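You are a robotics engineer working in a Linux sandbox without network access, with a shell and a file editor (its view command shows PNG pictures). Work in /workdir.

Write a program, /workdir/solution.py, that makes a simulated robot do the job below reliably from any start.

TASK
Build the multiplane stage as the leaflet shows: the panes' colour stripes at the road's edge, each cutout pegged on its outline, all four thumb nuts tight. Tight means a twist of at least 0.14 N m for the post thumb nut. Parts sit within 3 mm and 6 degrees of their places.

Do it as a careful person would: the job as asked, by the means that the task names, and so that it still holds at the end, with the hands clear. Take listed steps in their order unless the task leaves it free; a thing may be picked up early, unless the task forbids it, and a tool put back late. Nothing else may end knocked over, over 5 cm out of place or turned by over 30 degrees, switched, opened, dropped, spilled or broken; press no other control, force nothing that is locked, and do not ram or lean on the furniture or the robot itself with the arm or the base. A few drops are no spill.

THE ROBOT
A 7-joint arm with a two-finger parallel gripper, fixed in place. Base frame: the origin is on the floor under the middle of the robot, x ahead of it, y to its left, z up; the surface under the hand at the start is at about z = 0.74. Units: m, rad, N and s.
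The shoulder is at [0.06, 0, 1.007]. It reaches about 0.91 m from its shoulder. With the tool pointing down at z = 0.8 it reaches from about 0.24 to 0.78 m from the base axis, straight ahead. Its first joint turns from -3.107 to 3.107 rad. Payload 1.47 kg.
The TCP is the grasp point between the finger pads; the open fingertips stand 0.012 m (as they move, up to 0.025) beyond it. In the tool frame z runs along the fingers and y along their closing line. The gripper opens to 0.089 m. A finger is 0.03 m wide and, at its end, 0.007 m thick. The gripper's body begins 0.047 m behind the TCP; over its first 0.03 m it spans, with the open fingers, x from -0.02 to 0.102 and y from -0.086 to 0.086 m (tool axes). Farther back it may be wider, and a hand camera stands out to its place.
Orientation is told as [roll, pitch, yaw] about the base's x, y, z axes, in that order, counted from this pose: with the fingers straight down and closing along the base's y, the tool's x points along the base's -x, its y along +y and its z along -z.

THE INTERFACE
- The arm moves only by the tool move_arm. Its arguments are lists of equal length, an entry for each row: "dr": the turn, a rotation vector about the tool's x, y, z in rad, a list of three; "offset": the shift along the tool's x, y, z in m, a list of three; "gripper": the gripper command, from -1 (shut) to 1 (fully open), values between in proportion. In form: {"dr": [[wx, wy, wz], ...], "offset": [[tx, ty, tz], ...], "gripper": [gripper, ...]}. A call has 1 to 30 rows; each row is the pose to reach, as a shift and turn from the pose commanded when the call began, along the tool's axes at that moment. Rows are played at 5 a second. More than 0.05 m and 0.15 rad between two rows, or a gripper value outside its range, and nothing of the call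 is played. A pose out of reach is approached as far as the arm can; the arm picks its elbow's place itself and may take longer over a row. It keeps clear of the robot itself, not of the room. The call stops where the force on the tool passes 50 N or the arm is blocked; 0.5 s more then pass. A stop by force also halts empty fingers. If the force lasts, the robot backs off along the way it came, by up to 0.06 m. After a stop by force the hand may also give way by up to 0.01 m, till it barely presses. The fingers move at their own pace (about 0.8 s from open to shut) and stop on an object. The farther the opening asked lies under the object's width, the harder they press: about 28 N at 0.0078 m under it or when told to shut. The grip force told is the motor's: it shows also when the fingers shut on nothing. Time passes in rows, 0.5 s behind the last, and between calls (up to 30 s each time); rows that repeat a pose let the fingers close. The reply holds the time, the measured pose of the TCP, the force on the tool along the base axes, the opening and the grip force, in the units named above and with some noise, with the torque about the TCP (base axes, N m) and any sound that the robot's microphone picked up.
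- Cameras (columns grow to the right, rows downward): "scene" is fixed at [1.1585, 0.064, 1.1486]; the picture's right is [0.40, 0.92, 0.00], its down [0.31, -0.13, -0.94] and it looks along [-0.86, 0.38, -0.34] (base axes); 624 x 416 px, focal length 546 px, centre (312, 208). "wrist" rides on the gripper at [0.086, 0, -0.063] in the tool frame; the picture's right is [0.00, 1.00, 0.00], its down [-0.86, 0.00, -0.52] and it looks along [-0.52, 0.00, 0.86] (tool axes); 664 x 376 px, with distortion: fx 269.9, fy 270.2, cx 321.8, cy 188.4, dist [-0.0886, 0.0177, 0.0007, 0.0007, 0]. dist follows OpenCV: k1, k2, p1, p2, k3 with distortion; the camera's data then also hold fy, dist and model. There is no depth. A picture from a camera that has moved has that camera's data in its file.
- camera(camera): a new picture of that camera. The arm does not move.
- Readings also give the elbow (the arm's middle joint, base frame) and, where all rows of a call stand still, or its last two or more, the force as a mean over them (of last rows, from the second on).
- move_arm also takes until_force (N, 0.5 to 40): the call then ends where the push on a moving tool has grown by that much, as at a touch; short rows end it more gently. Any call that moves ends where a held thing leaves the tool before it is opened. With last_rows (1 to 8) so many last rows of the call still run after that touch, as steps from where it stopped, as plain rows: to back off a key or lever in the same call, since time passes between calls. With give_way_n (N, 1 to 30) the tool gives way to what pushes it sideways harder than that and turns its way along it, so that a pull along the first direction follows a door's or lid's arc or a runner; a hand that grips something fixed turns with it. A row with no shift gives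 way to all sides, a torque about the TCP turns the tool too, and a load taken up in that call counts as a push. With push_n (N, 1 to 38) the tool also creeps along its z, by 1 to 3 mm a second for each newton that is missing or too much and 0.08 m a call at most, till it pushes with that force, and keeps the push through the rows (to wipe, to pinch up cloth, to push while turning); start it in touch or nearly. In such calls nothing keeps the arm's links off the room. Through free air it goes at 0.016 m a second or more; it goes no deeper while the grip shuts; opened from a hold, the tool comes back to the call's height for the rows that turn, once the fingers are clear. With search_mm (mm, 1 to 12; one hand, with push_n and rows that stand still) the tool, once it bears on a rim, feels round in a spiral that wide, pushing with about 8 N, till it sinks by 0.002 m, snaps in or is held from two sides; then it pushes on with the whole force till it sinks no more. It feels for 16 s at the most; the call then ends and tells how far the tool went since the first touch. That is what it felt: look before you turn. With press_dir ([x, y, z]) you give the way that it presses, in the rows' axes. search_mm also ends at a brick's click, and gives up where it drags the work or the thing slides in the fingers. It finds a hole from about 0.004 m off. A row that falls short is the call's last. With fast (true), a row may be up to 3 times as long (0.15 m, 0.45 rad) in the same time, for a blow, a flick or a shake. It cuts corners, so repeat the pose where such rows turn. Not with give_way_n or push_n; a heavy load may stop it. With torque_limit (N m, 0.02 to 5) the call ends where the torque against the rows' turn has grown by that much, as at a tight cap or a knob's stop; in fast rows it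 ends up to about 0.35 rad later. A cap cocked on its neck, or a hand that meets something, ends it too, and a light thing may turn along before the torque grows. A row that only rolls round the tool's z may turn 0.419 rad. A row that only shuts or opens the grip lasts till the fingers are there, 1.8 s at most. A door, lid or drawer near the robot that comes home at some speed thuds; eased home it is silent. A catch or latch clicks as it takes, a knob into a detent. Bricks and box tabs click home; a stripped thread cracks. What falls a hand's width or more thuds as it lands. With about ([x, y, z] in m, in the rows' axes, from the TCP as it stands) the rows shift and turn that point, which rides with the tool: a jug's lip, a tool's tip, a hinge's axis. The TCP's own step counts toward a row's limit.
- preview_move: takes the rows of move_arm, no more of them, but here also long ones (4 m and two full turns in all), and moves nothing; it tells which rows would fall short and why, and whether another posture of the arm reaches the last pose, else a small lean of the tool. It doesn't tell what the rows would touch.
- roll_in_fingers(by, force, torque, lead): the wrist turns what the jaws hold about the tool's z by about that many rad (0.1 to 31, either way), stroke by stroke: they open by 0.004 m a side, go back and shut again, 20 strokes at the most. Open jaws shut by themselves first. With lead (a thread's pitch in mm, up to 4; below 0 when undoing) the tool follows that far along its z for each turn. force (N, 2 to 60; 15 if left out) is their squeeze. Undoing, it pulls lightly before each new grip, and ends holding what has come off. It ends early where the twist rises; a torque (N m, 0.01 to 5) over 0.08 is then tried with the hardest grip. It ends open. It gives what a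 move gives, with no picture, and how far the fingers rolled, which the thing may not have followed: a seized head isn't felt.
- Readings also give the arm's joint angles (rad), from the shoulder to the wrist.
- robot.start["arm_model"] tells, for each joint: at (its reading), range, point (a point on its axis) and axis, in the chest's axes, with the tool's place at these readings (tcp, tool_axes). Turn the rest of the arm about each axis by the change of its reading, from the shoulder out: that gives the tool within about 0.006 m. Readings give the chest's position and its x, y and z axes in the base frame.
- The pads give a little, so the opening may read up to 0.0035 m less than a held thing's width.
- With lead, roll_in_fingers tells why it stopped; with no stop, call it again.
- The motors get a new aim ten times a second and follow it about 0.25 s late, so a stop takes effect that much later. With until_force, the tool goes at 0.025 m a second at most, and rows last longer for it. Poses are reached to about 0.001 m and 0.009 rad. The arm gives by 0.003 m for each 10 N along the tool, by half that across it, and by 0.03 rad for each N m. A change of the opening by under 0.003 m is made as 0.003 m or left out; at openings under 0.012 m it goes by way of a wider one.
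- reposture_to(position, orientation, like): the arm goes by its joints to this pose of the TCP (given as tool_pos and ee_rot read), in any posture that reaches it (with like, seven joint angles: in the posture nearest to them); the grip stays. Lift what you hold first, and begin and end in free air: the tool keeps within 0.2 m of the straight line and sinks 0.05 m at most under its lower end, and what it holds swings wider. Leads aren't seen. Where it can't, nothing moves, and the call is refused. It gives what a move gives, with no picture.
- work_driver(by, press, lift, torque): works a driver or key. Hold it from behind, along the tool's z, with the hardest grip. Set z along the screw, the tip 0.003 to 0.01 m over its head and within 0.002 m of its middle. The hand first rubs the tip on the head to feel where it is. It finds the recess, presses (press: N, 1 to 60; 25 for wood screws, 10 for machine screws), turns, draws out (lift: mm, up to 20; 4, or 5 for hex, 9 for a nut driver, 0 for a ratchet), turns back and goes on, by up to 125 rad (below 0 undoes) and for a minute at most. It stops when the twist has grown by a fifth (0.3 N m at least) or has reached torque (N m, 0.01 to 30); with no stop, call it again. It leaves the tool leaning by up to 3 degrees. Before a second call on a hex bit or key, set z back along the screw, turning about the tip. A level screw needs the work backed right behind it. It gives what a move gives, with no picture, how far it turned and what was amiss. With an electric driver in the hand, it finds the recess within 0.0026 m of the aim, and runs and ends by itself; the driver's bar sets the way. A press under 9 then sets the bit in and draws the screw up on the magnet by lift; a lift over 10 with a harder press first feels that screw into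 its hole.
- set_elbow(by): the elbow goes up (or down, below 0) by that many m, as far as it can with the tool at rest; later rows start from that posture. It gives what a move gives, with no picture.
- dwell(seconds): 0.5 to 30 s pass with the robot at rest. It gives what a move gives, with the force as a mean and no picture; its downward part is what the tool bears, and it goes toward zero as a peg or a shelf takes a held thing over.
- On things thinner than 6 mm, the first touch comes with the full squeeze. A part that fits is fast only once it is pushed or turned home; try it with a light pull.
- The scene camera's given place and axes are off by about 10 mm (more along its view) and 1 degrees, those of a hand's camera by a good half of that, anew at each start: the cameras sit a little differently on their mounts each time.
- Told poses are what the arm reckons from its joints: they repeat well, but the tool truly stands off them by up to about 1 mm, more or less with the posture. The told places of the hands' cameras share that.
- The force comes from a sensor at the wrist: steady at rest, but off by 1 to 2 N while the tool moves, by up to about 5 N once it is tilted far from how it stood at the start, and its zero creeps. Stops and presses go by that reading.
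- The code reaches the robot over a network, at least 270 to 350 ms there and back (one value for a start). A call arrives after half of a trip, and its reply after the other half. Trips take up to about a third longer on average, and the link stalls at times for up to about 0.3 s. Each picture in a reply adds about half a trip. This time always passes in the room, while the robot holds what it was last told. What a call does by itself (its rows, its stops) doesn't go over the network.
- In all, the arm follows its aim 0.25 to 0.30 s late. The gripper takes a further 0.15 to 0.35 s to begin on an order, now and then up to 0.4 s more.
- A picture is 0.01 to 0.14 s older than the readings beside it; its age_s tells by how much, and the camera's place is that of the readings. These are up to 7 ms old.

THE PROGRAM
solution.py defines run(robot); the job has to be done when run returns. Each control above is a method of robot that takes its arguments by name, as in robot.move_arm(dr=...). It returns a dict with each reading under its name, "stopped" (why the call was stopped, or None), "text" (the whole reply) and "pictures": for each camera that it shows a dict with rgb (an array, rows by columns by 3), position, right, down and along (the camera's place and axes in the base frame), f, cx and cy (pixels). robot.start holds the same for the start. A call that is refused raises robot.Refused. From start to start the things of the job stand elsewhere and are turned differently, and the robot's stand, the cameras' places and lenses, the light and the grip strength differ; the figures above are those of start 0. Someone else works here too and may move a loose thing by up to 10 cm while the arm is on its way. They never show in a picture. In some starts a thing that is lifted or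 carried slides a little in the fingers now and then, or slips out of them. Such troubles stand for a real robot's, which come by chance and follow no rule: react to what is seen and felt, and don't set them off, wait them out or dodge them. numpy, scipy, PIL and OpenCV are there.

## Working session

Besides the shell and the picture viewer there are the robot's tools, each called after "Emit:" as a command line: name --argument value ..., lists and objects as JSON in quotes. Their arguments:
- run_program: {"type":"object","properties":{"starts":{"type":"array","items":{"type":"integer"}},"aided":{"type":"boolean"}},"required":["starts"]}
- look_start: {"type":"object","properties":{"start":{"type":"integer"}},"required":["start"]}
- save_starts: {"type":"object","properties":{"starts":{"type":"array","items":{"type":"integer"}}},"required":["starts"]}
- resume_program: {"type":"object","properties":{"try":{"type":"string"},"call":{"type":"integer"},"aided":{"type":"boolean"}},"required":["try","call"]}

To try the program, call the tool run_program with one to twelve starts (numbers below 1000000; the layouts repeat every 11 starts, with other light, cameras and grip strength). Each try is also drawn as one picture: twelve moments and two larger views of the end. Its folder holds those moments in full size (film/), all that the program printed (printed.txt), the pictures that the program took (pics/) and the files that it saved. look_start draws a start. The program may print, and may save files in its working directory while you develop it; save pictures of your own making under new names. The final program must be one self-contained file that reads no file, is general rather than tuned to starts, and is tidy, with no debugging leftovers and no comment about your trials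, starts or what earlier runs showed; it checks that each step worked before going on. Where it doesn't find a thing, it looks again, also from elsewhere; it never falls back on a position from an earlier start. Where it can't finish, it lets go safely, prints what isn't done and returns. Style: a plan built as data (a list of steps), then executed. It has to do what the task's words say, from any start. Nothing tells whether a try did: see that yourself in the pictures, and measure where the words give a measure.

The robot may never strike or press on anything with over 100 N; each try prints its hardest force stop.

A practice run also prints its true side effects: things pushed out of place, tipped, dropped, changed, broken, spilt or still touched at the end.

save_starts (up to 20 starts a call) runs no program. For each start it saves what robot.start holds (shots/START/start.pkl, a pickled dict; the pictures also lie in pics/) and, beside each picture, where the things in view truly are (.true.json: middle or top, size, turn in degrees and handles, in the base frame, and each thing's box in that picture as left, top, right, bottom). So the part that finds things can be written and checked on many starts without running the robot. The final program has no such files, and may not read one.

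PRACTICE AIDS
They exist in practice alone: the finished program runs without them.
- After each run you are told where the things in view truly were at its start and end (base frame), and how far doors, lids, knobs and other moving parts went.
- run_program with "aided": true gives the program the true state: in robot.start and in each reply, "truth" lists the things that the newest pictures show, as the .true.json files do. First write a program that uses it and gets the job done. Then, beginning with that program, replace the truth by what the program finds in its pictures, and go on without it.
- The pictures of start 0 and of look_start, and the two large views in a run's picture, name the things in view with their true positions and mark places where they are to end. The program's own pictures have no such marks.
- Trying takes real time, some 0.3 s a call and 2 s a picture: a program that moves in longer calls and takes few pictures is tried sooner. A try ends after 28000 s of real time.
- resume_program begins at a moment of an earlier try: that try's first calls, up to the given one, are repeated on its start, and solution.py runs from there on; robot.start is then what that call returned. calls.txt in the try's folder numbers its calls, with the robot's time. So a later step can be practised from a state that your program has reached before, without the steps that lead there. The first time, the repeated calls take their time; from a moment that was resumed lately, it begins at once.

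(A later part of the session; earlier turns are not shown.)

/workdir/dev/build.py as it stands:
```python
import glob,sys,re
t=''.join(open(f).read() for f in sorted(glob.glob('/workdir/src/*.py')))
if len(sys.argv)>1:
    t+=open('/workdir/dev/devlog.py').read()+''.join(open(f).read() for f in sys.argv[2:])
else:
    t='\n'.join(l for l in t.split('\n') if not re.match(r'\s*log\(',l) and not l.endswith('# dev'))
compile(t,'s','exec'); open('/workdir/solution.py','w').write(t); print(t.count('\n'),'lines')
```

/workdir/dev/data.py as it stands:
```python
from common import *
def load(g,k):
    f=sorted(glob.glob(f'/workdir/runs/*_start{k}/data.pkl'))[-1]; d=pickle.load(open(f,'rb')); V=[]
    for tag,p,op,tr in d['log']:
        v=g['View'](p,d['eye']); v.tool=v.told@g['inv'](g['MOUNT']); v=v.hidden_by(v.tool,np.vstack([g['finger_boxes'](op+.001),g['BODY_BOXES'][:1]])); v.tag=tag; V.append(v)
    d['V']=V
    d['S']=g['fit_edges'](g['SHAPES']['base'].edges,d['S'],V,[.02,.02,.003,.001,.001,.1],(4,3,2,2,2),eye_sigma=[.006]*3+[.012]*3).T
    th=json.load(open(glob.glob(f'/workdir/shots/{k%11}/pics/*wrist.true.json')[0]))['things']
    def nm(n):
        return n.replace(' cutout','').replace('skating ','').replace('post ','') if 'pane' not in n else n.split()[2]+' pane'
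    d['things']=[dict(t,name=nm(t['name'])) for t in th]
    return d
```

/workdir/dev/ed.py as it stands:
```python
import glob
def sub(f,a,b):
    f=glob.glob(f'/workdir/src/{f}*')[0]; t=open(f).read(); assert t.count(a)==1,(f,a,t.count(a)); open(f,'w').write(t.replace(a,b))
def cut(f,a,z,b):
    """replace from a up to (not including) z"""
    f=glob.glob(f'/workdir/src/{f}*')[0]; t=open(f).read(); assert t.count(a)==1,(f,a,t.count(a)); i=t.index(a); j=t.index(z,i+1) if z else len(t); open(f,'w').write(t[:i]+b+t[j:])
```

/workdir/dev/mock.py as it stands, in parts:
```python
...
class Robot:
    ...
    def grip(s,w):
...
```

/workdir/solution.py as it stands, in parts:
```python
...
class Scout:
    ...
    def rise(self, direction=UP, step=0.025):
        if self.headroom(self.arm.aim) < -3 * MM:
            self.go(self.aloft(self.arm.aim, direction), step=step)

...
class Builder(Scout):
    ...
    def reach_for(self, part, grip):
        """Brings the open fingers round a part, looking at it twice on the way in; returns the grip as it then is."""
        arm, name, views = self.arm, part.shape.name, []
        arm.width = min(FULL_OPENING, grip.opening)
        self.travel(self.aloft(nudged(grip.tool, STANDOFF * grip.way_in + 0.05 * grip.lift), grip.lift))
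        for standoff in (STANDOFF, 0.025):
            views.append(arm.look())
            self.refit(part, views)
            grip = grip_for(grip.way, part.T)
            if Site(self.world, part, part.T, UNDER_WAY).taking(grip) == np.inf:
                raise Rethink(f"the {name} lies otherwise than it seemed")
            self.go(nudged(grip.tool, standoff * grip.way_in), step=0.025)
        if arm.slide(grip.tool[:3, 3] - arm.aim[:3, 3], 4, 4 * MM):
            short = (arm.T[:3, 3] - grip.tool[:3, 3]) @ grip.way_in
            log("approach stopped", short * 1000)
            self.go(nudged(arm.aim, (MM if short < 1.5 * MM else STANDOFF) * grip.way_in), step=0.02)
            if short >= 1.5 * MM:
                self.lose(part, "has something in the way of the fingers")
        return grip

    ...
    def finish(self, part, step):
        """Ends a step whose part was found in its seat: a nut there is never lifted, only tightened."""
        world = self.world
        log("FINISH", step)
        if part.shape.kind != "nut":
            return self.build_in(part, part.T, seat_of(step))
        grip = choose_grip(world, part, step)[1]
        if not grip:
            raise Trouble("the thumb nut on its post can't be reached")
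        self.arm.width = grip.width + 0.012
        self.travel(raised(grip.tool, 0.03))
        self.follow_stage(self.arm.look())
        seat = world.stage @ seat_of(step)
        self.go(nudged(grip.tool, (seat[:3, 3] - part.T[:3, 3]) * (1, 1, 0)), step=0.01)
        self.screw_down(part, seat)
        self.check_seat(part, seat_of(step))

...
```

```bash
cd /workdir; cat src/60_scout.py src/22_plan.py; cat dev/devlog.py
```

```text
# ---------------------------------------------------------------- getting about and looking

# Rounds of places on the stage to look at, each with the hand's turn; the later ones only when a part is missing.
SURVEY = [([(0, .03), (-.27, .03), (-.28, -.12), (-.05, -.12), (.17, -.12), (.39, -.12), (.29, .03)], -90),
          ([(.45, 0), (.4, -.2), (.13, -.2), (.1, .02), (-.1, .02), (-.13, -.2), (-.4, -.2), (-.45, 0)], -130)]
WATCHED_MIDDLE, WATCHED_SIZE, SLANT = flat(0, -0.07, 0), (1.25, 0.6), -15 * DEG
# How a load may have slid between the pads: mm sideways and down, and its turn.
SLIDES = [(0, 0, 0), (0, 4, 0), (0, 8, 0), (0, 0, 0.12), (0, 0, -0.12), (0, 3, 0.3), (0, 3, -0.3), (4, 0, 0), (-4, 0, 0)]


class Scout:
    """Takes the hand about over the table, and keeps the world as its camera sees it."""

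    def __init__(self, robot):
        self.arm, self.world = Arm(robot), World(None)
        self.held = self.hold = self.gripped = None

    def headroom(self, T):
        """How far the hand and its load are, at a tool pose, over the height at which they clear everything."""
        low = lowest(T, hand_boxes(self.arm.width))
        return (min(low, lowest(T @ self.hold, self.held.shape.bounds)) if self.held else low) - self.world.clear_height

    def aloft(self, T, direction=UP):
        return drawn_in(nudged(T, direction * max(0, -self.headroom(T)) / max(direction[2], 0.4)))

    def check_load(self, stop=None):
        """Notes it when the load has left the fingers."""
        if self.held and stop:
            self.arm.wait()
        if self.held and self.arm.opening < 3 * MM:
            part, self.held = self.held, None
            self.lose(part, "slipped out of the fingers")

    def lose(self, part, how):
        self.world.parts.remove(part)
        raise Trouble(f"the {part.shape.name} {how}")

    def go(self, *goals, **options):
        stop = self.arm.move(*goals, **options)
        self.check_load(stop)
        if stop:
            raise (Rethink if stop == FELL_SHORT else Trouble)(stop)

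    def rise(self, direction=UP, step=0.025):
        if self.headroom(self.arm.aim) < -3 * MM:
            self.go(self.aloft(self.arm.aim, direction), step=step)

    def travel(self, goal):
        """Goes up, over everything, and down to the goal."""
        self.rise()
        over = self.aloft(goal)
        for last_try in (False, True):
            try:
                self.go(*map(self.aloft, between(self.arm.aim, over, self.hold[:3, 3] if self.held else (0, 0, 0))), step=0.048)
                break
            except Rethink:
                if last_try:
                    raise
            finally:
                self.arm.straighten()
        if np.linalg.norm(difference(self.arm.aim, goal)) > 1.5 * MM:
            self.go(goal, step=0.02)

    def look_from(self, T):
        """A view from this tool pose, or from as near to it as the arm gets."""
        with suppress(Rethink):
            self.travel(T)
        return self.arm.look()

    def look_at(self, point, yaw, distance=0.3, lean=20 * DEG):
        return self.look_from(self.aloft(overlook(point, yaw, lean, distance)))

    def look_closely(self, shape, T, yaw):
        """A slanting view of a shape that may lie at T, from as near as the things about it allow."""
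        point, boxes = shape.middle(T), hand_boxes(self.arm.width) + [[-0.015], [0.015]]
        things = np.vstack([self.world.obstacles(point), apply(raised(T, 0.01), shape.body)])
        for distance in np.arange(0.14 + shape.radius, 0.4, 0.02):
            tool = overlook(point, yaw, SLANT, distance)
            if self.headroom(tool) > 0 or not self.world.intrusion(tool, boxes) and all(
                    gap_to(raised(tool, by), boxes, things) == ROOM for by in (0, 0.03, 0.06)):
                return self.look_from(tool)
        return self.look_at(point, yaw)

    def open_sides(self, point):
        """The hand's yaws from which what is built doesn't hide a point; all of them, if there are few such."""
        yaws = bearing(point) - np.arange(60, 301, 30) * DEG
        stack = cKDTree(np.vstack([apply(self.world.stage, SHAPES["base"].body)] + [part.points for part in self.world.built]))
        sights = [np.linspace(point, apply(overlook(point, yaw, SLANT, 0.2), MOUNT[:3, 3]), 50)[4:] for yaw in yaws]
        clear = np.array([stack.query(sight)[0].min() > 5 * MM for sight in sights])
        return yaws[clear] if clear.sum() > 2 else yaws

    def masked(self, view, parts, without=None):
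        """The view without what the load and these parts hide."""
        if self.held and self.held is not without:
            view = view.hidden_by(view.tool @ self.hold, self.held.shape.boxes)
        for part in parts:
            if part is not without and part is not self.held:
                view = view.hidden_by(part.T, part.shape.boxes)
        return view

    def find_stage(self):
        """Finds the stage's base, first where the pictures at hand show it and then all round."""
        base, arm = SHAPES["base"], self.arm
        hints = [place for view in (View(arm.robot.start["pictures"]["scene"]), arm.first_view)
                 for place in Search([view], flat(*view.on_level(view.centre, STAGE_Z)), (1.2, 1.2)).find(base, -UP, MAT_Z, 1)]
        places = [T[:3, 3] for _, T in sorted(hints, key=lambda place: -place[0])]
        places += [apply(flat(*SHOULDER[:2], STAGE_Z, angle * DEG), (0.55, 0, 0)) for angle in (80, 40, 0, -40, -80, -120, 120)]
        for place in places:
            view = self.look_at(place, bearing(place) - np.pi)
            for score, T in Search([view], flat(*place), (0.8, 0.8)).find(base, -UP, MAT_Z, 1):
                log("stage hint", score, T)
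                if score > 0.28:
                    views = [self.look_at(T[:3, 3], bearing(T[:3, 3]) + turn * DEG, 0.23, lean * DEG)
                             for turn, lean in ((90, 20), (135, -10), (225, -10), (270, 20))]
                    if self.calibrate(T, views + [view], (16, 16, 12, 12, 8, 6, 4, 3, 2, 2, 2)):
                        return views
        raise Trouble("the stage's base was not found")

    def calibrate(self, T, views, reaches):
        """Fits the base, and with it the camera's mount; tells whether that worked."""
        fit = fit_edges(SHAPES["base"].edges, T, views, (0.02, 0.02, 3 * MM, 0.001, 0.001, 0.1), reaches,
                        eye_sigma=[6 * MM] * 3 + [0.012] * 3)
        log("calibrate", fit.score, fit.T, difference(self.arm.eye, np.eye(4)) * 1000)
        if fit.score > DOUBTFUL:
            self.world.move_stage(fit.T)
        else:
            self.arm.eye[:] = np.eye(4)
        return fit.score > DOUBTFUL

    def look_round(self, places, turn):
        stage = self.world.stage
        return [self.look_at(apply(stage, (x, y, 0)), yaw_of(stage) + turn * DEG) for x, y in places]

    def first_survey(self):
        """Finds the stage, sets the camera's mount and brightness right, and finds the parts."""
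        self.arm.roll_to(0)
        close_views = self.find_stage()
        views = self.look_round(*SURVEY[0])
        if not self.calibrate(self.world.stage, close_views + views, (4, 3, 2, 2, 2)):
            raise Trouble("the stage's base was lost from sight")
        chart = Chart(views, self.world.stage @ flat(0, -0.065, MAT_Z - STAGE_Z), (0.66, 0.27))
        self.arm.gain = float(sum(PALETTE["mat"][0]) / np.median(chart.colours[chart.shown], axis=0).sum())
        for view in views:
            view.image = view.image * self.arm.gain
        self.find_parts(views, tidy=True)

    def survey(self):
        """Finds the stage again, sees which loose parts still lie where they did, and finds the others."""
        views = self.look_round(*SURVEY[0])
        self.relocate_stage(views)
        for part in self.world.loose:
            near = [self.masked(view, self.world.parts, part) for view in best_views(views, part.T[:3, 3], 3)]
            fit = sighting(part.shape, part.T, near, (2 * MM, 2 * MM, MM, 0.03, 0.03, 0.04), (4, 3, 2, 2))
            if fit.merit > DOUBTFUL or fit.score > CLEAR:
                part.T = self.world.settled(part.shape, fit.T)
            elif fit.count > 10:
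                log("gone", part.shape.name, fit.merit, fit.score)
                self.world.parts.remove(part)
        self.find_parts(views, tidy=False)

    def find_parts(self, views, tidy):
        """Picks the missing parts out of the views, and looks from elsewhere for those that aren't in them."""
        world = self.world
        for places, turn in [([], 0)] + SURVEY[1:]:
            views = views + self.look_round(places, turn)
            search = Search([self.masked(view, world.built) for view in views], world.stage @ WATCHED_MIDDLE, WATCHED_SIZE)
            world.chart_ground(search)
            for shape in sorted(world.missing, key=lambda shape: -shape.radius):
                self.hunt(search, shape, tidy and not places)
            if not world.missing:
                break
        log("missing", [shape.name for shape in world.missing])
        world.chart_ground(search)

    def hunt(self, search, shape, tidy):
        """Adds the missing parts of a shape to the world. On a tidy table they lie face up, and a
        clear fit is enough; otherwise each likely place is looked at closely."""
        world, doubtful, looks = self.world, [], 0

        def is_free(T):
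            return world.could_lie(shape, T, world.parts) and not overlaps(shape, T, [part for part in world.refuted if part.shape is shape])

        for fit in candidates(search, shape, shape.face_up if tidy else shape.downs, world.grounds(shape, not tidy), is_free):
            log("found", shape.name, fit.merit, inv(world.stage) @ fit.T)
            plain = tidy and fit.merit > CLEAR - 0.08 and (shape.kind == "cutout" or tilt_of(fit.T) < 0.2)
            seen = fit if plain else self.inspect(shape, fit.T)
            if seen and (plain or seen.merit > CLEAR):
                world.parts.append(Part(shape, world.settled(shape, seen.T)))
            else:
                world.refuted.append(Part(shape, fit.T))
                looks, doubtful = looks + 1, doubtful + [(seen, world.refuted[-1])] * bool(seen)
            if not world.missing[shape] or looks == 3:
                break
        for seen, guess in sorted(doubtful, key=lambda pair: 0.08 * (world.height_of(shape, pair[0].T) > 0.013) - pair[0].merit):
            if world.missing[shape] and not overlaps(shape, seen.T, world.parts):
                world.parts.append(Part(shape, world.settled(shape, seen.T)))
                world.refuted.remove(guess)

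    def inspect(self, shape, guess, without=None):
        """Looks from three sides at a part that may lie any way up about the guess; returns its fit, or None."""
        world, middle, others = self.world, shape.middle(guess), self.world.besides(without)
        yaws = self.open_sides(middle)
        yaws = sorted([yaws[0], yaws[len(yaws) // 2], yaws[-1]], reverse=wrist_pose(self.arm.aim)[1] < 0)
        views = [self.masked(self.look_closely(shape, guess, yaw), others) for yaw in yaws]
        search = Search(views, flat(*middle), [2 * shape.radius + 0.13] * 2)
        fit = scrutinise(search, shape, guess, world.grounds(shape, True), lambda T: world.could_lie(shape, T, others))
        log("INSPECT", shape.name, *([fit.merit, fit.score, marks_seen(shape, fit.T, views), inv(world.stage) @ fit.T] if fit else []))
        return fit if fit and fit.merit > DOUBTFUL else None

    def fit_stage(self, T, views, sigma, reaches):
        """Fits the base near T, through what is built on it."""
        built = [Part(part.shape, T @ part.seat) for part in self.world.built]
        return fit_edges(SHAPES["base"].edges, T, [self.masked(view, built) for view in views],
                         (sigma, sigma, 0.3 * MM, 0.001, 0.001, 5 * sigma), reaches)

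    def follow_stage(self, view):
        """Takes up a small shift of the stage. Where its base hardly shows, the topmost parts have to be in their places."""
        world = self.world
        fit = self.fit_stage(world.stage, [view], 1.5 * MM, (4, 3, 2, 2))
        log("stage", fit.score, fit.count, difference(fit.T, world.stage) * 1000)
        if fit.score > 0.3:
            world.move_stage(fit.T)
        elif not any(fit_edges(part.shape.edges, part.T, [self.masked(view, [])], (MM,) * 3 + (0.005,) * 3, (3, 2, 2)).score > 0.45
                     for part in sorted(world.built, key=lambda part: part.seat[2, 3])[-3:]):
            raise Trouble("the stage isn't where it was")

    def relocate_stage(self, views):
        """Finds the stage again, wherever it may have been pushed."""
        stage = self.world.stage
        guesses = [stage] + [T for _, T in Search(views, stage, (0.55, 0.55)).find(SHAPES["base"], -UP, MAT_Z, 3)]
        views = best_views(views, stage[:3, 3], 4)
        fits = [self.fit_stage(self.fit_stage(T, views, 8 * MM, (8, 6, 4, 3)).T, views, 2 * MM, (3, 2, 2)) for T in guesses]
        fit = max(fits, key=lambda fit: fit.score)
        log("relocate", [round(fit.score, 2) for fit in fits], difference(fit.T, stage) * 1000)
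        if fit.score < 0.3:
            raise Trouble("the stage was lost from sight")
        self.world.move_stage(fit.T)

    def refit(self, part, views):
        """Fits a loose part in close views. It has to lie about where it was thought to, in the newest too."""
        shape, views = part.shape, [self.masked(view, self.world.parts, part) for view in views]
        fit = sighting(shape, part.T, views, (3 * MM, 3 * MM, 1.5 * MM, 0.04, 0.04, 0.05))
        if fit.count < 10:
            return
        if fit.merit < CLEAR:
            log("refit first", fit.merit, fit.score)
            loose = max([examine(shape, part.T, views, 12)] + [sighting(shape, fit.T @ twin, views) for twin in shape.twins],
                        key=lambda fit: fit.merit)
            fit = loose if loose.merit > fit.merit + 0.15 else fit
        newest = fit_edges(shape.edges, fit.T, views[-1:], (0.5 * MM,) * 3 + (0.005,) * 3, (2, 2))
        log("refit", shape.name, fit.merit, fit.score, newest.score, difference(fit.T, part.T) * 1000, "tilt", tilt_of(fit.T) / DEG)
        if fit.merit < DOUBTFUL and fit.score < 0.45 or newest.count > 10 and newest.score < 0.28:
            self.lose(part, "isn't where it was")
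        part.T = self.world.settled(shape, fit.T)

    def refit_hold(self, view, askew=False):
        """Fits the load in the fingers. Its distance from the camera is hard to tell, so it is taken to sit as
        it was gripped, or to have slid straight down, unless it was gripped askew or isn't seen so.
        The hand's shadow spoils the colours, so only the edges count."""
        tool, up = view.tool, upward(view.tool)
        axes = np.c_[np.cross(tool[:3, 1], up), tool[:3, 1], up]
        pads = pose(apply(tool, (0, 0, tip_reach(self.arm.opening) - 4 * MM)), axes)
        gripped = [tool @ hold for hold in self.gripped]
        slides = [pads @ pose((x * MM, 0, -z * MM), (0, turn, 0)) @ inv(pads) @ gripped[0] for x, z, turn in SLIDES]

        def best(guesses, shifts, turns, reaches=(10, 8, 6, 4, 3, 2, 2)):
            fits = [fit_edges(self.held.shape.edges, T, [view], np.r_[np.array(shifts) * MM, turns], reaches, axes=axes) for T in guesses]
            return max(fits, key=lambda fit: fit.score * min(1, fit.count / 15))

        fit = kept = best(gripped, (0.6, 0.6, 0.8), (0.012, 0.02, 0.012), (5, 4, 3, 2, 2))
        slid = best(slides[:1 if kept.score > 0.7 else -2], (0.6, 0.8, 4), (0.03, 0.15, 0.02))
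        log("hold", kept.score, difference(inv(tool) @ kept.T, self.gripped[0]) * 1000, "slid", slid.score, difference(inv(tool) @ slid.T, self.gripped[0]) * 1000)
        fit = slid if slid.score > fit.score + 0.1 else fit
        if askew or fit.score < 0.35:
            moved = best(slides + gripped[1:], (4, 1.5, 4), (0.04, 0.15, 0.04))
            log("moved", moved.score, difference(inv(tool) @ moved.T, self.gripped[0]) * 1000)
            fit = moved if moved.score > fit.score + (0.1 if askew else 0.2) else fit
        self.hold = inv(tool) @ fit.T if fit.score > 0.2 else self.gripped[0]
        if fit is not kept or len(self.gripped) > 1:
            self.gripped = [self.hold]


# ---------------------------------------------------------------- the plan (mm)
# Each step names a part and the place of its upper face on the stage, in the leaflet's order.

Step = namedtuple("Step", "part x y z")
PLAN = [
    Step("tall riser", POST_X, 0, 30),
    Step("tall riser", -POST_X, 0, 30),
    Step("blue pane", 0, 0, 33),
    Step("sun", *OUTLINES["blue"]["sun"], 41),
    Step("cloud", *OUTLINES["blue"]["cloud"], 41),
    Step("medium riser", POST_X, 0, 57),
    Step("medium riser", -POST_X, 0, 57),
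    Step("green pane", 0, 0, 60),
    Step("tree", *OUTLINES["green"]["tree"], 68),
    Step("house", *OUTLINES["green"]["house"], 68),
    Step("low riser", POST_X, 0, 78),
    Step("low riser", -POST_X, 0, 78),
    Step("purple pane", 0, 0, 81),
    Step("ramp", *OUTLINES["purple"]["ramp"], 89),
    Step("cat", *OUTLINES["purple"]["cat"], 89),
    Step("thumb nut", -POST_X, -POST_Y, 94),
    Step("thumb nut", POST_X, POST_Y, 94),
    Step("thumb nut", -POST_X, POST_Y, 94),
    Step("thumb nut", POST_X, -POST_Y, 94),
]


def seat_of(step):
    return flat(step.x * MM, step.y * MM, step.z * MM)


def entry_of(step):
    """How far over its seat a part meets the posts or the pane."""
    shape = SHAPES[step.part]
    return PEG_LENGTH * MM if shape.kind == "cutout" else (POST_HEIGHT - step.z) * MM + shape.height


import pickle, time as _time
_B = {}
def _fmt(x):
    if isinstance(x, np.ndarray) and x.shape == (4, 4):
        return "<%.1f %.1f %.1f y%.1f t%.1f>" % (*(x[:3, 3] * 1000), yaw_of(x) / DEG, tilt_of(x) / DEG)
    if isinstance(x, np.ndarray):
        return "[" + " ".join("%.1f" % v for v in x) + "]"
    if isinstance(x, Grip):
        w = x.way
        return 'g%d,%d/%d f%d l%d d%.0f' % (w[0].point[0] * 1000, w[0].point[1] * 1000, w[0].angle / DEG if hasattr(w[0], 'angle') else 999 if w[0].axis[2] else np.arctan2(w[0].axis[1], w[0].axis[0]) / DEG + 1000, w.flip, round(w[2] / DEG), w[3] * 1000) + (' gap7' if w.gap < .01 else '') + ''.join(
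            ' %s%d' % (n, round(v)) for n, v in (('sh', w.shift * 1000), ('sk', w.skew / DEG), ('ro', w.roll / DEG), ('lev', w.level)) if v) + ('' if x.lift is UP else ' axial') + (' vin' if x.way_in @ x.tool[:3, 2] > -0.999 else '')
    if isinstance(x, (float, np.floating)):
        return "%.3g" % x
    if isinstance(x, Step):
        return "%s(%d,%d)" % x[:3]
    return str(x).replace("\n", " | ")
def log(*a):
    b = _B.get("b")
    with open("log.txt", "a") as f:
        print("%4d p%d" % (b.arm.reading["clock"] if b else 0, _B.get("n", 0)), *map(_fmt, a), file=f)
    if a[0] == "TROUBLE":
        if not isinstance(a[1], Trouble):
            import traceback; traceback.print_exception(a[1], limit=-3)
        _B.setdefault("t", []).append(str(a[1])[:60])
def dev_start(b):
    _B.update(b=b, n=1, meta=[])
    look, robot = b.arm.look, b.arm.robot
    class R:
        def __getattr__(s, k): return getattr(robot, k)
        def camera(s, **k):
            r = robot.camera(**k); _B.setdefault("truth", []).append(r.get("truth")); pickle.dump(_B["truth"], open("truth.pkl", "wb")); return r
    b.arm.robot = R()
    def counted():
        v = look(); _B["n"] += 1; w = b.world
        _B["meta"].append(dict(n=_B["n"], clock=b.arm.reading["clock"], eye=b.arm.eye.copy(), gain=b.arm.gain, opening=b.arm.opening, stage=w.stage, held=b.held and b.held.shape.name, hold=b.hold,
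                               parts=[(p.shape.name, p.T, p.seat) for p in w.parts]))
        pickle.dump(_B["meta"], open("meta.pkl", "wb"))
        return v
    b.arm.look = counted
def dev_end(b):
    print("t", round(b.arm.reading["clock"]), "cpu", round(_time.process_time()), "troubles", _B.get("t"))
def state(tag, arm, tips):
    r = arm.reading
    log("  ", tag, "q7", r["joint angles"][6], (apply(arm.T, (0, 0, tip_reach(0.0205))) - tips[:3, 3]) * 1000, "F", np.array(r["ft_force"]), "M", np.array(r["ft_torque"]) * 100, arm.opening * 1000, r["grasp_force"], r["stopped"])
```

```bash
cd /workdir; cat dev/mock.py | head -150
```

```text
"""mock.py layout seed slip : control flow on a kinematic robot with true perception"""
from data import *
import time,traceback
g=src(); exec(open('devlog.py').read(),g); globals().update(g); desc=g['_fmt']
L,seed,slip=int(sys.argv[1]),int(sys.argv[2]),float(sys.argv[3]); rng=np.random.default_rng(seed)
d=load(g,22+L); res,mat=pickle.load(open(f'/workdir/tmp/sur{22+L}.pkl','rb')); V=[v for v in d['V'] if v.tag=='survey']
for v in V: v.image*=np.float32(334/mat.sum())
W=World(d['S']); W.parts=[Part(SHAPES[n],T) for n,Ts in res.items() for T in Ts]; S=W.stage
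W.chart_ground(Search(V,S@WATCHED_MIDDLE,WATCHED_SIZE)); del V,d
os.makedirs(f'/workdir/tmp/m{L}_{seed}',exist_ok=True); os.chdir(f'/workdir/tmp/m{L}_{seed}'); open('log.txt','w')
gt=cKDTree(W.ground[:,:2])
def ground(p): return W.ground[gt.query(p[:,:2])[1],2]
def sink(p): 
    pts=p.points; p.T=raised(p.T,-(pts[:,2]-ground(pts)).min())
def seat_near(p):
    for st in PLAN:
        if st.part==p.shape.name and np.linalg.norm((S@seat_of(st))[:2,3]-p.T[:2,3])<.003 and tilt_of(p.T)<.2: return S@seat_of(st)
def floor_gap(p):
    s=seat_near(p)
    if s is not None: return p.T[2,3]-s[2,3]-(.006 if p.shape.kind=='nut' else 0)
    pts=p.points
    if p.shape.kind=='pane' and np.linalg.norm(p.T[:2,3]-S[:2,3])<.03: return pts[:,2].min()-S[2,3]-.088
    return (pts[:,2]-ground(pts)).min()
def settle(p):
    if seat_near(p) is not None or p.shape.kind=='pane': p.T=raised(p.T,-floor_gap(p)); return
    sh=p.shape; down=-p.T[2,:3]; t=tilt_of(p.T)/DEG
    if sh.kind=='riser': opts=[s*e for e in np.eye(3) for s in (1,-1)]
    elif sh.kind=='nut': opts=[-UP] if t<62 else [UP] if t>118 else [unit(down*(1,1,0))]
    else: opts=sh.face_up if t<76 else [UP] if t>104 else [unit(down*(1,1,0))]
    new=max(opts,key=lambda o:o@down); a=p.T[:3,:3]@new; m=sh.middle(p.T)
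    T=pose(m,unit(np.cross(a,-UP)+1e-12)*np.arccos(np.clip(-a[2],-1,1)))@pose(-m)@p.T; p.T=T; sink(p)
def drop(p):
    sh=p.shape; xy=apply(inv(S),p.T[:3,3])[:2]
    for k in range(3000):
        q=xy+rng.normal(0,.02+k*3e-4,2)
        down={'pane':[-UP],'riser':[-UP]*2+slanted([90],[0]),'nut':[-UP]*7+[UP]+slanted([90],[0])*2,'cutout':sh.face_up[1:]*3+[UP]*3+slanted([90],[-90])}[sh.kind]
        p.T=S@flat(*q,0,rng.uniform(0,7))@sh.lying(down[rng.integers(len(down))]); sink(p); pts=p.points
        oth=np.vstack([apply(S,SHAPES['base'].body)]+[o.points for o in W.besides(p)]+([W.ground[W.ground[:,2]>MAT_Z+MM]] if sh.kind!='pane' else []))
        if cKDTree(oth[:,:2]).query(pts[:,:2])[0].min()>.004 and -.25<q[1]<.09: break
    g['log']('MOCK DROP',sh.name,inv(S)@p.T); R.drops+=1
class Robot:
    class Refused(Exception): pass
    def __init__(s):
        s.T=pose((.0325,.4981,1.0158),FINGERS_DOWN); s.op=.0888; s.clock=0; s.held=None; s.fuse=None; s.drops=0; s.hits=Counter(); s.turn={}; s.tw=0
        s.start=s.camera(); s.start['pictures']['scene']=s.start['pictures']['wrist']
    def reply(s,stop=None,text='',**k):
        return dict(clock=s.clock,tool_pos=list(s.T[:3,3]),ee_rot=list(Rotation.from_matrix(s.T[:3,:3]@FINGERS_DOWN).as_euler('xyz')),opening=s.op,ft_force=[0,0,0],ft_torque=(-s.T[:3,2]*s.tw).tolist(),grasp_force=0,stopped=stop,text=text+(stop or ''),
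                    **{'joint angles':[bearing(s.T[:3,3]-HAND_LENGTH*s.T[:3,2]),0,0,1.8,0,1.2,wrist_pose(s.T)[1]]},**k)
    def camera(s,camera=None):
        C=s.T@MOUNT; s.clock+=.5
        return s.reply(pictures={'wrist':dict(rgb=np.zeros((376,664,3),np.uint8),position=C[:3,3],right=C[:3,0],down=C[:3,1],along=C[:3,2],f=270.,cx=322,cy=188)})
    def dwell(s,seconds): return s.reply()
    def grip(s,w):
        if s.held and w>s.op+MM: p=s.held[0]; s.held=None; s.tw=0; p in s.turn or settle(p)
        if w<s.op and not s.held:
            b=g['_B']['b']; tip=apply(s.T,(0,0,.02)); want=b.world.failures[-1]
            cands=[p for p in W.parts if any(want[1].grasp is x for x in p.shape.grasps+p.shape.handles)]
            p=min(cands,key=lambda p:np.linalg.norm(p.points-tip,axis=1).min())
            if np.linalg.norm(p.points-tip,axis=1).min()<.02:
                way=want[1]
                if way.skew or way.roll: p.T=s.T@grip_for(way,p.T).holds[0]
                s.op=R.expect()-.0015; s.held=(p,inv(s.T)@p.T); s.fuse=int(rng.integers(4,30)) if rng.random()<slip and p not in s.turn else None; return
        if not s.held: s.op=w
    def expect(s): return g['_B']['b'].world.failures[-1][1].grasp.width
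    def move_arm(s,dr,offset,gripper,until_force=None,torque_limit=None):
        assert 1<=len(dr)<=30; T0=s.T; prev=T0; text=''; s.clock+=.9
        for r,o,gr in zip(dr,offset,gripper):
            T=T0@pose(o,r); e=difference(T,prev); prev=T; s.clock+=.2
            if np.linalg.norm(e[:3])>.0501 or np.linalg.norm(e[3:])>(.419 if np.hypot(*r[:2])+np.hypot(*o[:2])<1e-6 else .1501): raise s.Refused(str(e))
            s.grip((gr+1)/2*FULL_OPENING)
            if wrist_pose(T)[0]<-.002: T=drawn_in(T,0); text='out of reach'
            if torque_limit and s.held:
                p=s.held[0]; a=abs(yaw_of(inv(s.T)@T)); s.turn[p]=s.turn.get(p,0)+a; s.T=T; p.T=raised(p.T,-a/6000); s.held=(p,inv(T)@p.T)
                if s.turn[p]>36: s.tw=.2; return s.reply('torque')
                continue
            if until_force and s.held and s.held[0] in s.turn and T[2,3]>s.T[2,3]: return s.reply('touch')
            old=s.T; s.T=T
            if s.held:
                p=s.held[0]; p.T=T@s.held[1]; gap=floor_gap(p)
                if gap<-.0005 and T[2,3]<old[2,3]:
                    if not until_force: s.hits['ram '+p.shape.name]+=1; g['log']('MOCK RAM',p.shape.name,gap*1000); continue
                    s.T=raised(T,-gap); p.T=s.T@s.held[1]; return s.reply('touch')
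                if s.fuse is not None and gap>.01:
                    s.fuse-=1
                    if s.fuse<0 and seat_near(p) is None: s.held=None; s.op=0; drop(p); return s.reply('the held thing left the tool')
            if lowest(T,hand_boxes(s.op))<.87:
                for name,pts in [('base',apply(S,SHAPES['base'].body)),('ground',W.ground[np.abs(W.ground[:,:2]-T[:2,3]).max(1)<.1])]+[(p.shape.name,p.points) for p in W.parts if not(s.held and s.held[0] is p) and np.linalg.norm(p.T[:3,3]-T[:3,3])<.3]:
                    if gap_to(T,hand_boxes(s.op+.002)+[[.0005],[-.0005]],pts)==0: s.hits[name]+=1; g['log']('MOCK HIT',name)
        return s.reply(None,text)
    def roll_in_fingers(s,by,force,torque,lead):
        s.held=None; s.op=.03; s.clock+=10; s.tw=0
        return s.reply('the twist at the wrist rose to the torque asked for',**{'fingers rolled':1.})
R=Robot()
def fit(edges,T,views,sigma,reaches=(),prior=None,axes=None,eye_sigma=None):
    sh=[x for x in SHAPES.values() if x.edges is edges][0]; Ts=[S] if sh.kind=='base' else [p.T for p in W.parts if p.shape is sh]
    X=min(Ts,key=lambda X:np.linalg.norm(sh.middle(X)-sh.middle(T)))
    if np.linalg.norm(sh.middle(X)-sh.middle(T))>.02: return Fit(T,.1,200,0)
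    eq=[X@flat(0,0,0,a) for a in ([0] if sh.folds==1 else [0,np.pi] if sh.kind=='riser' else [yaw_of(inv(X)@T)])]
    if sh.kind=='riser': eq+=[E@turned_over(sh.height/MM) for E in eq]
    return Fit(min(eq,key=lambda E:np.linalg.norm(difference(E,T)[3:])),.8,200,0)
def find(self,shape,down,ground,count):
    assert down.shape==(3,) and .7<ground<.9
    return [(.5,T) for T in ([S] if shape.kind=='base' else [p.T for p in W.parts if p.shape is shape and not(R.held and R.held[0] is p)]) if (np.abs(apply(inv(self.frame),T[:3,3])[:2])<np.array(self.size)/2).all() and .745<ground<.758 and down[2]<-.999]
def chart_ground(w,search): w.ground,w.mat=W.ground,W.mat
class C:
    def __init__(s,*a): s.colours=np.ones((2,2,3))*111; s.shown=np.ones((2,2),bool)
g.update(fit_edges=fit,colour_match=lambda *a:.8,marks_seen=lambda *a:0.,ochre_round=lambda *a:0.,Chart=C); Search.find=find; World.chart_ground=chart_ground
View.hidden_by=lambda s,T,b:s
g['dev_start']=lambda b:g['_B'].update(b=b)
print('L',L,'seed',seed,end=' ')
try: g['run'](R)
except Exception: traceback.print_exc(limit=-3)
print('   drops',R.drops,'hits',dict(R.hits),flush=True)
```

```bash
cd /workdir/dev; export OMP_NUM_THREADS=1; python - <<'E'
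from ed import *
sub('70','''        arm, name, views = self.arm, part.shape.name, []
        arm.width = min''','''        arm, name, views = self.arm, part.shape.name, []
        self.rise()
        arm.width = min''')
sub('70','''        self.arm.width = grip.width + 0.012
        self.travel''','''        self.rise()
        self.arm.width = grip.width + 0.012
        self.travel''')
E
(timeout 280 python mock.py 1 3 0.2 &  timeout 280 python mock.py 4 5 0.2; wait) 2>&1 | tail -8; cd ..; python dev/build.py dev; wc solution.py
```

```text
L 1 seed 3 The stage is built and its four nuts are tight.
t 1625 cpu 94 troubles ['the thumb nut slipped out of the fingers', 'the tree slipped out of the fingers', 'the low riser slipped out of the fingers', 'the low riser slipped out of the fingers']
   drops 4 hits {}
L 4 seed 5 The stage is built and its four nuts are tight.
t 1694 cpu 168 troubles ['the thumb nut slipped out of the fingers', 'the thumb nut slipped out of the fingers', 'the sun slipped out of the fingers', "there's no place to set the sun down", "there's no place to set the sun down", 'the low riser slipped out of the fingers', 'the low riser slipped out of the fingers']
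   drops 5 hits {}
2285 lines
  2285  15021 118876 solution.py
```

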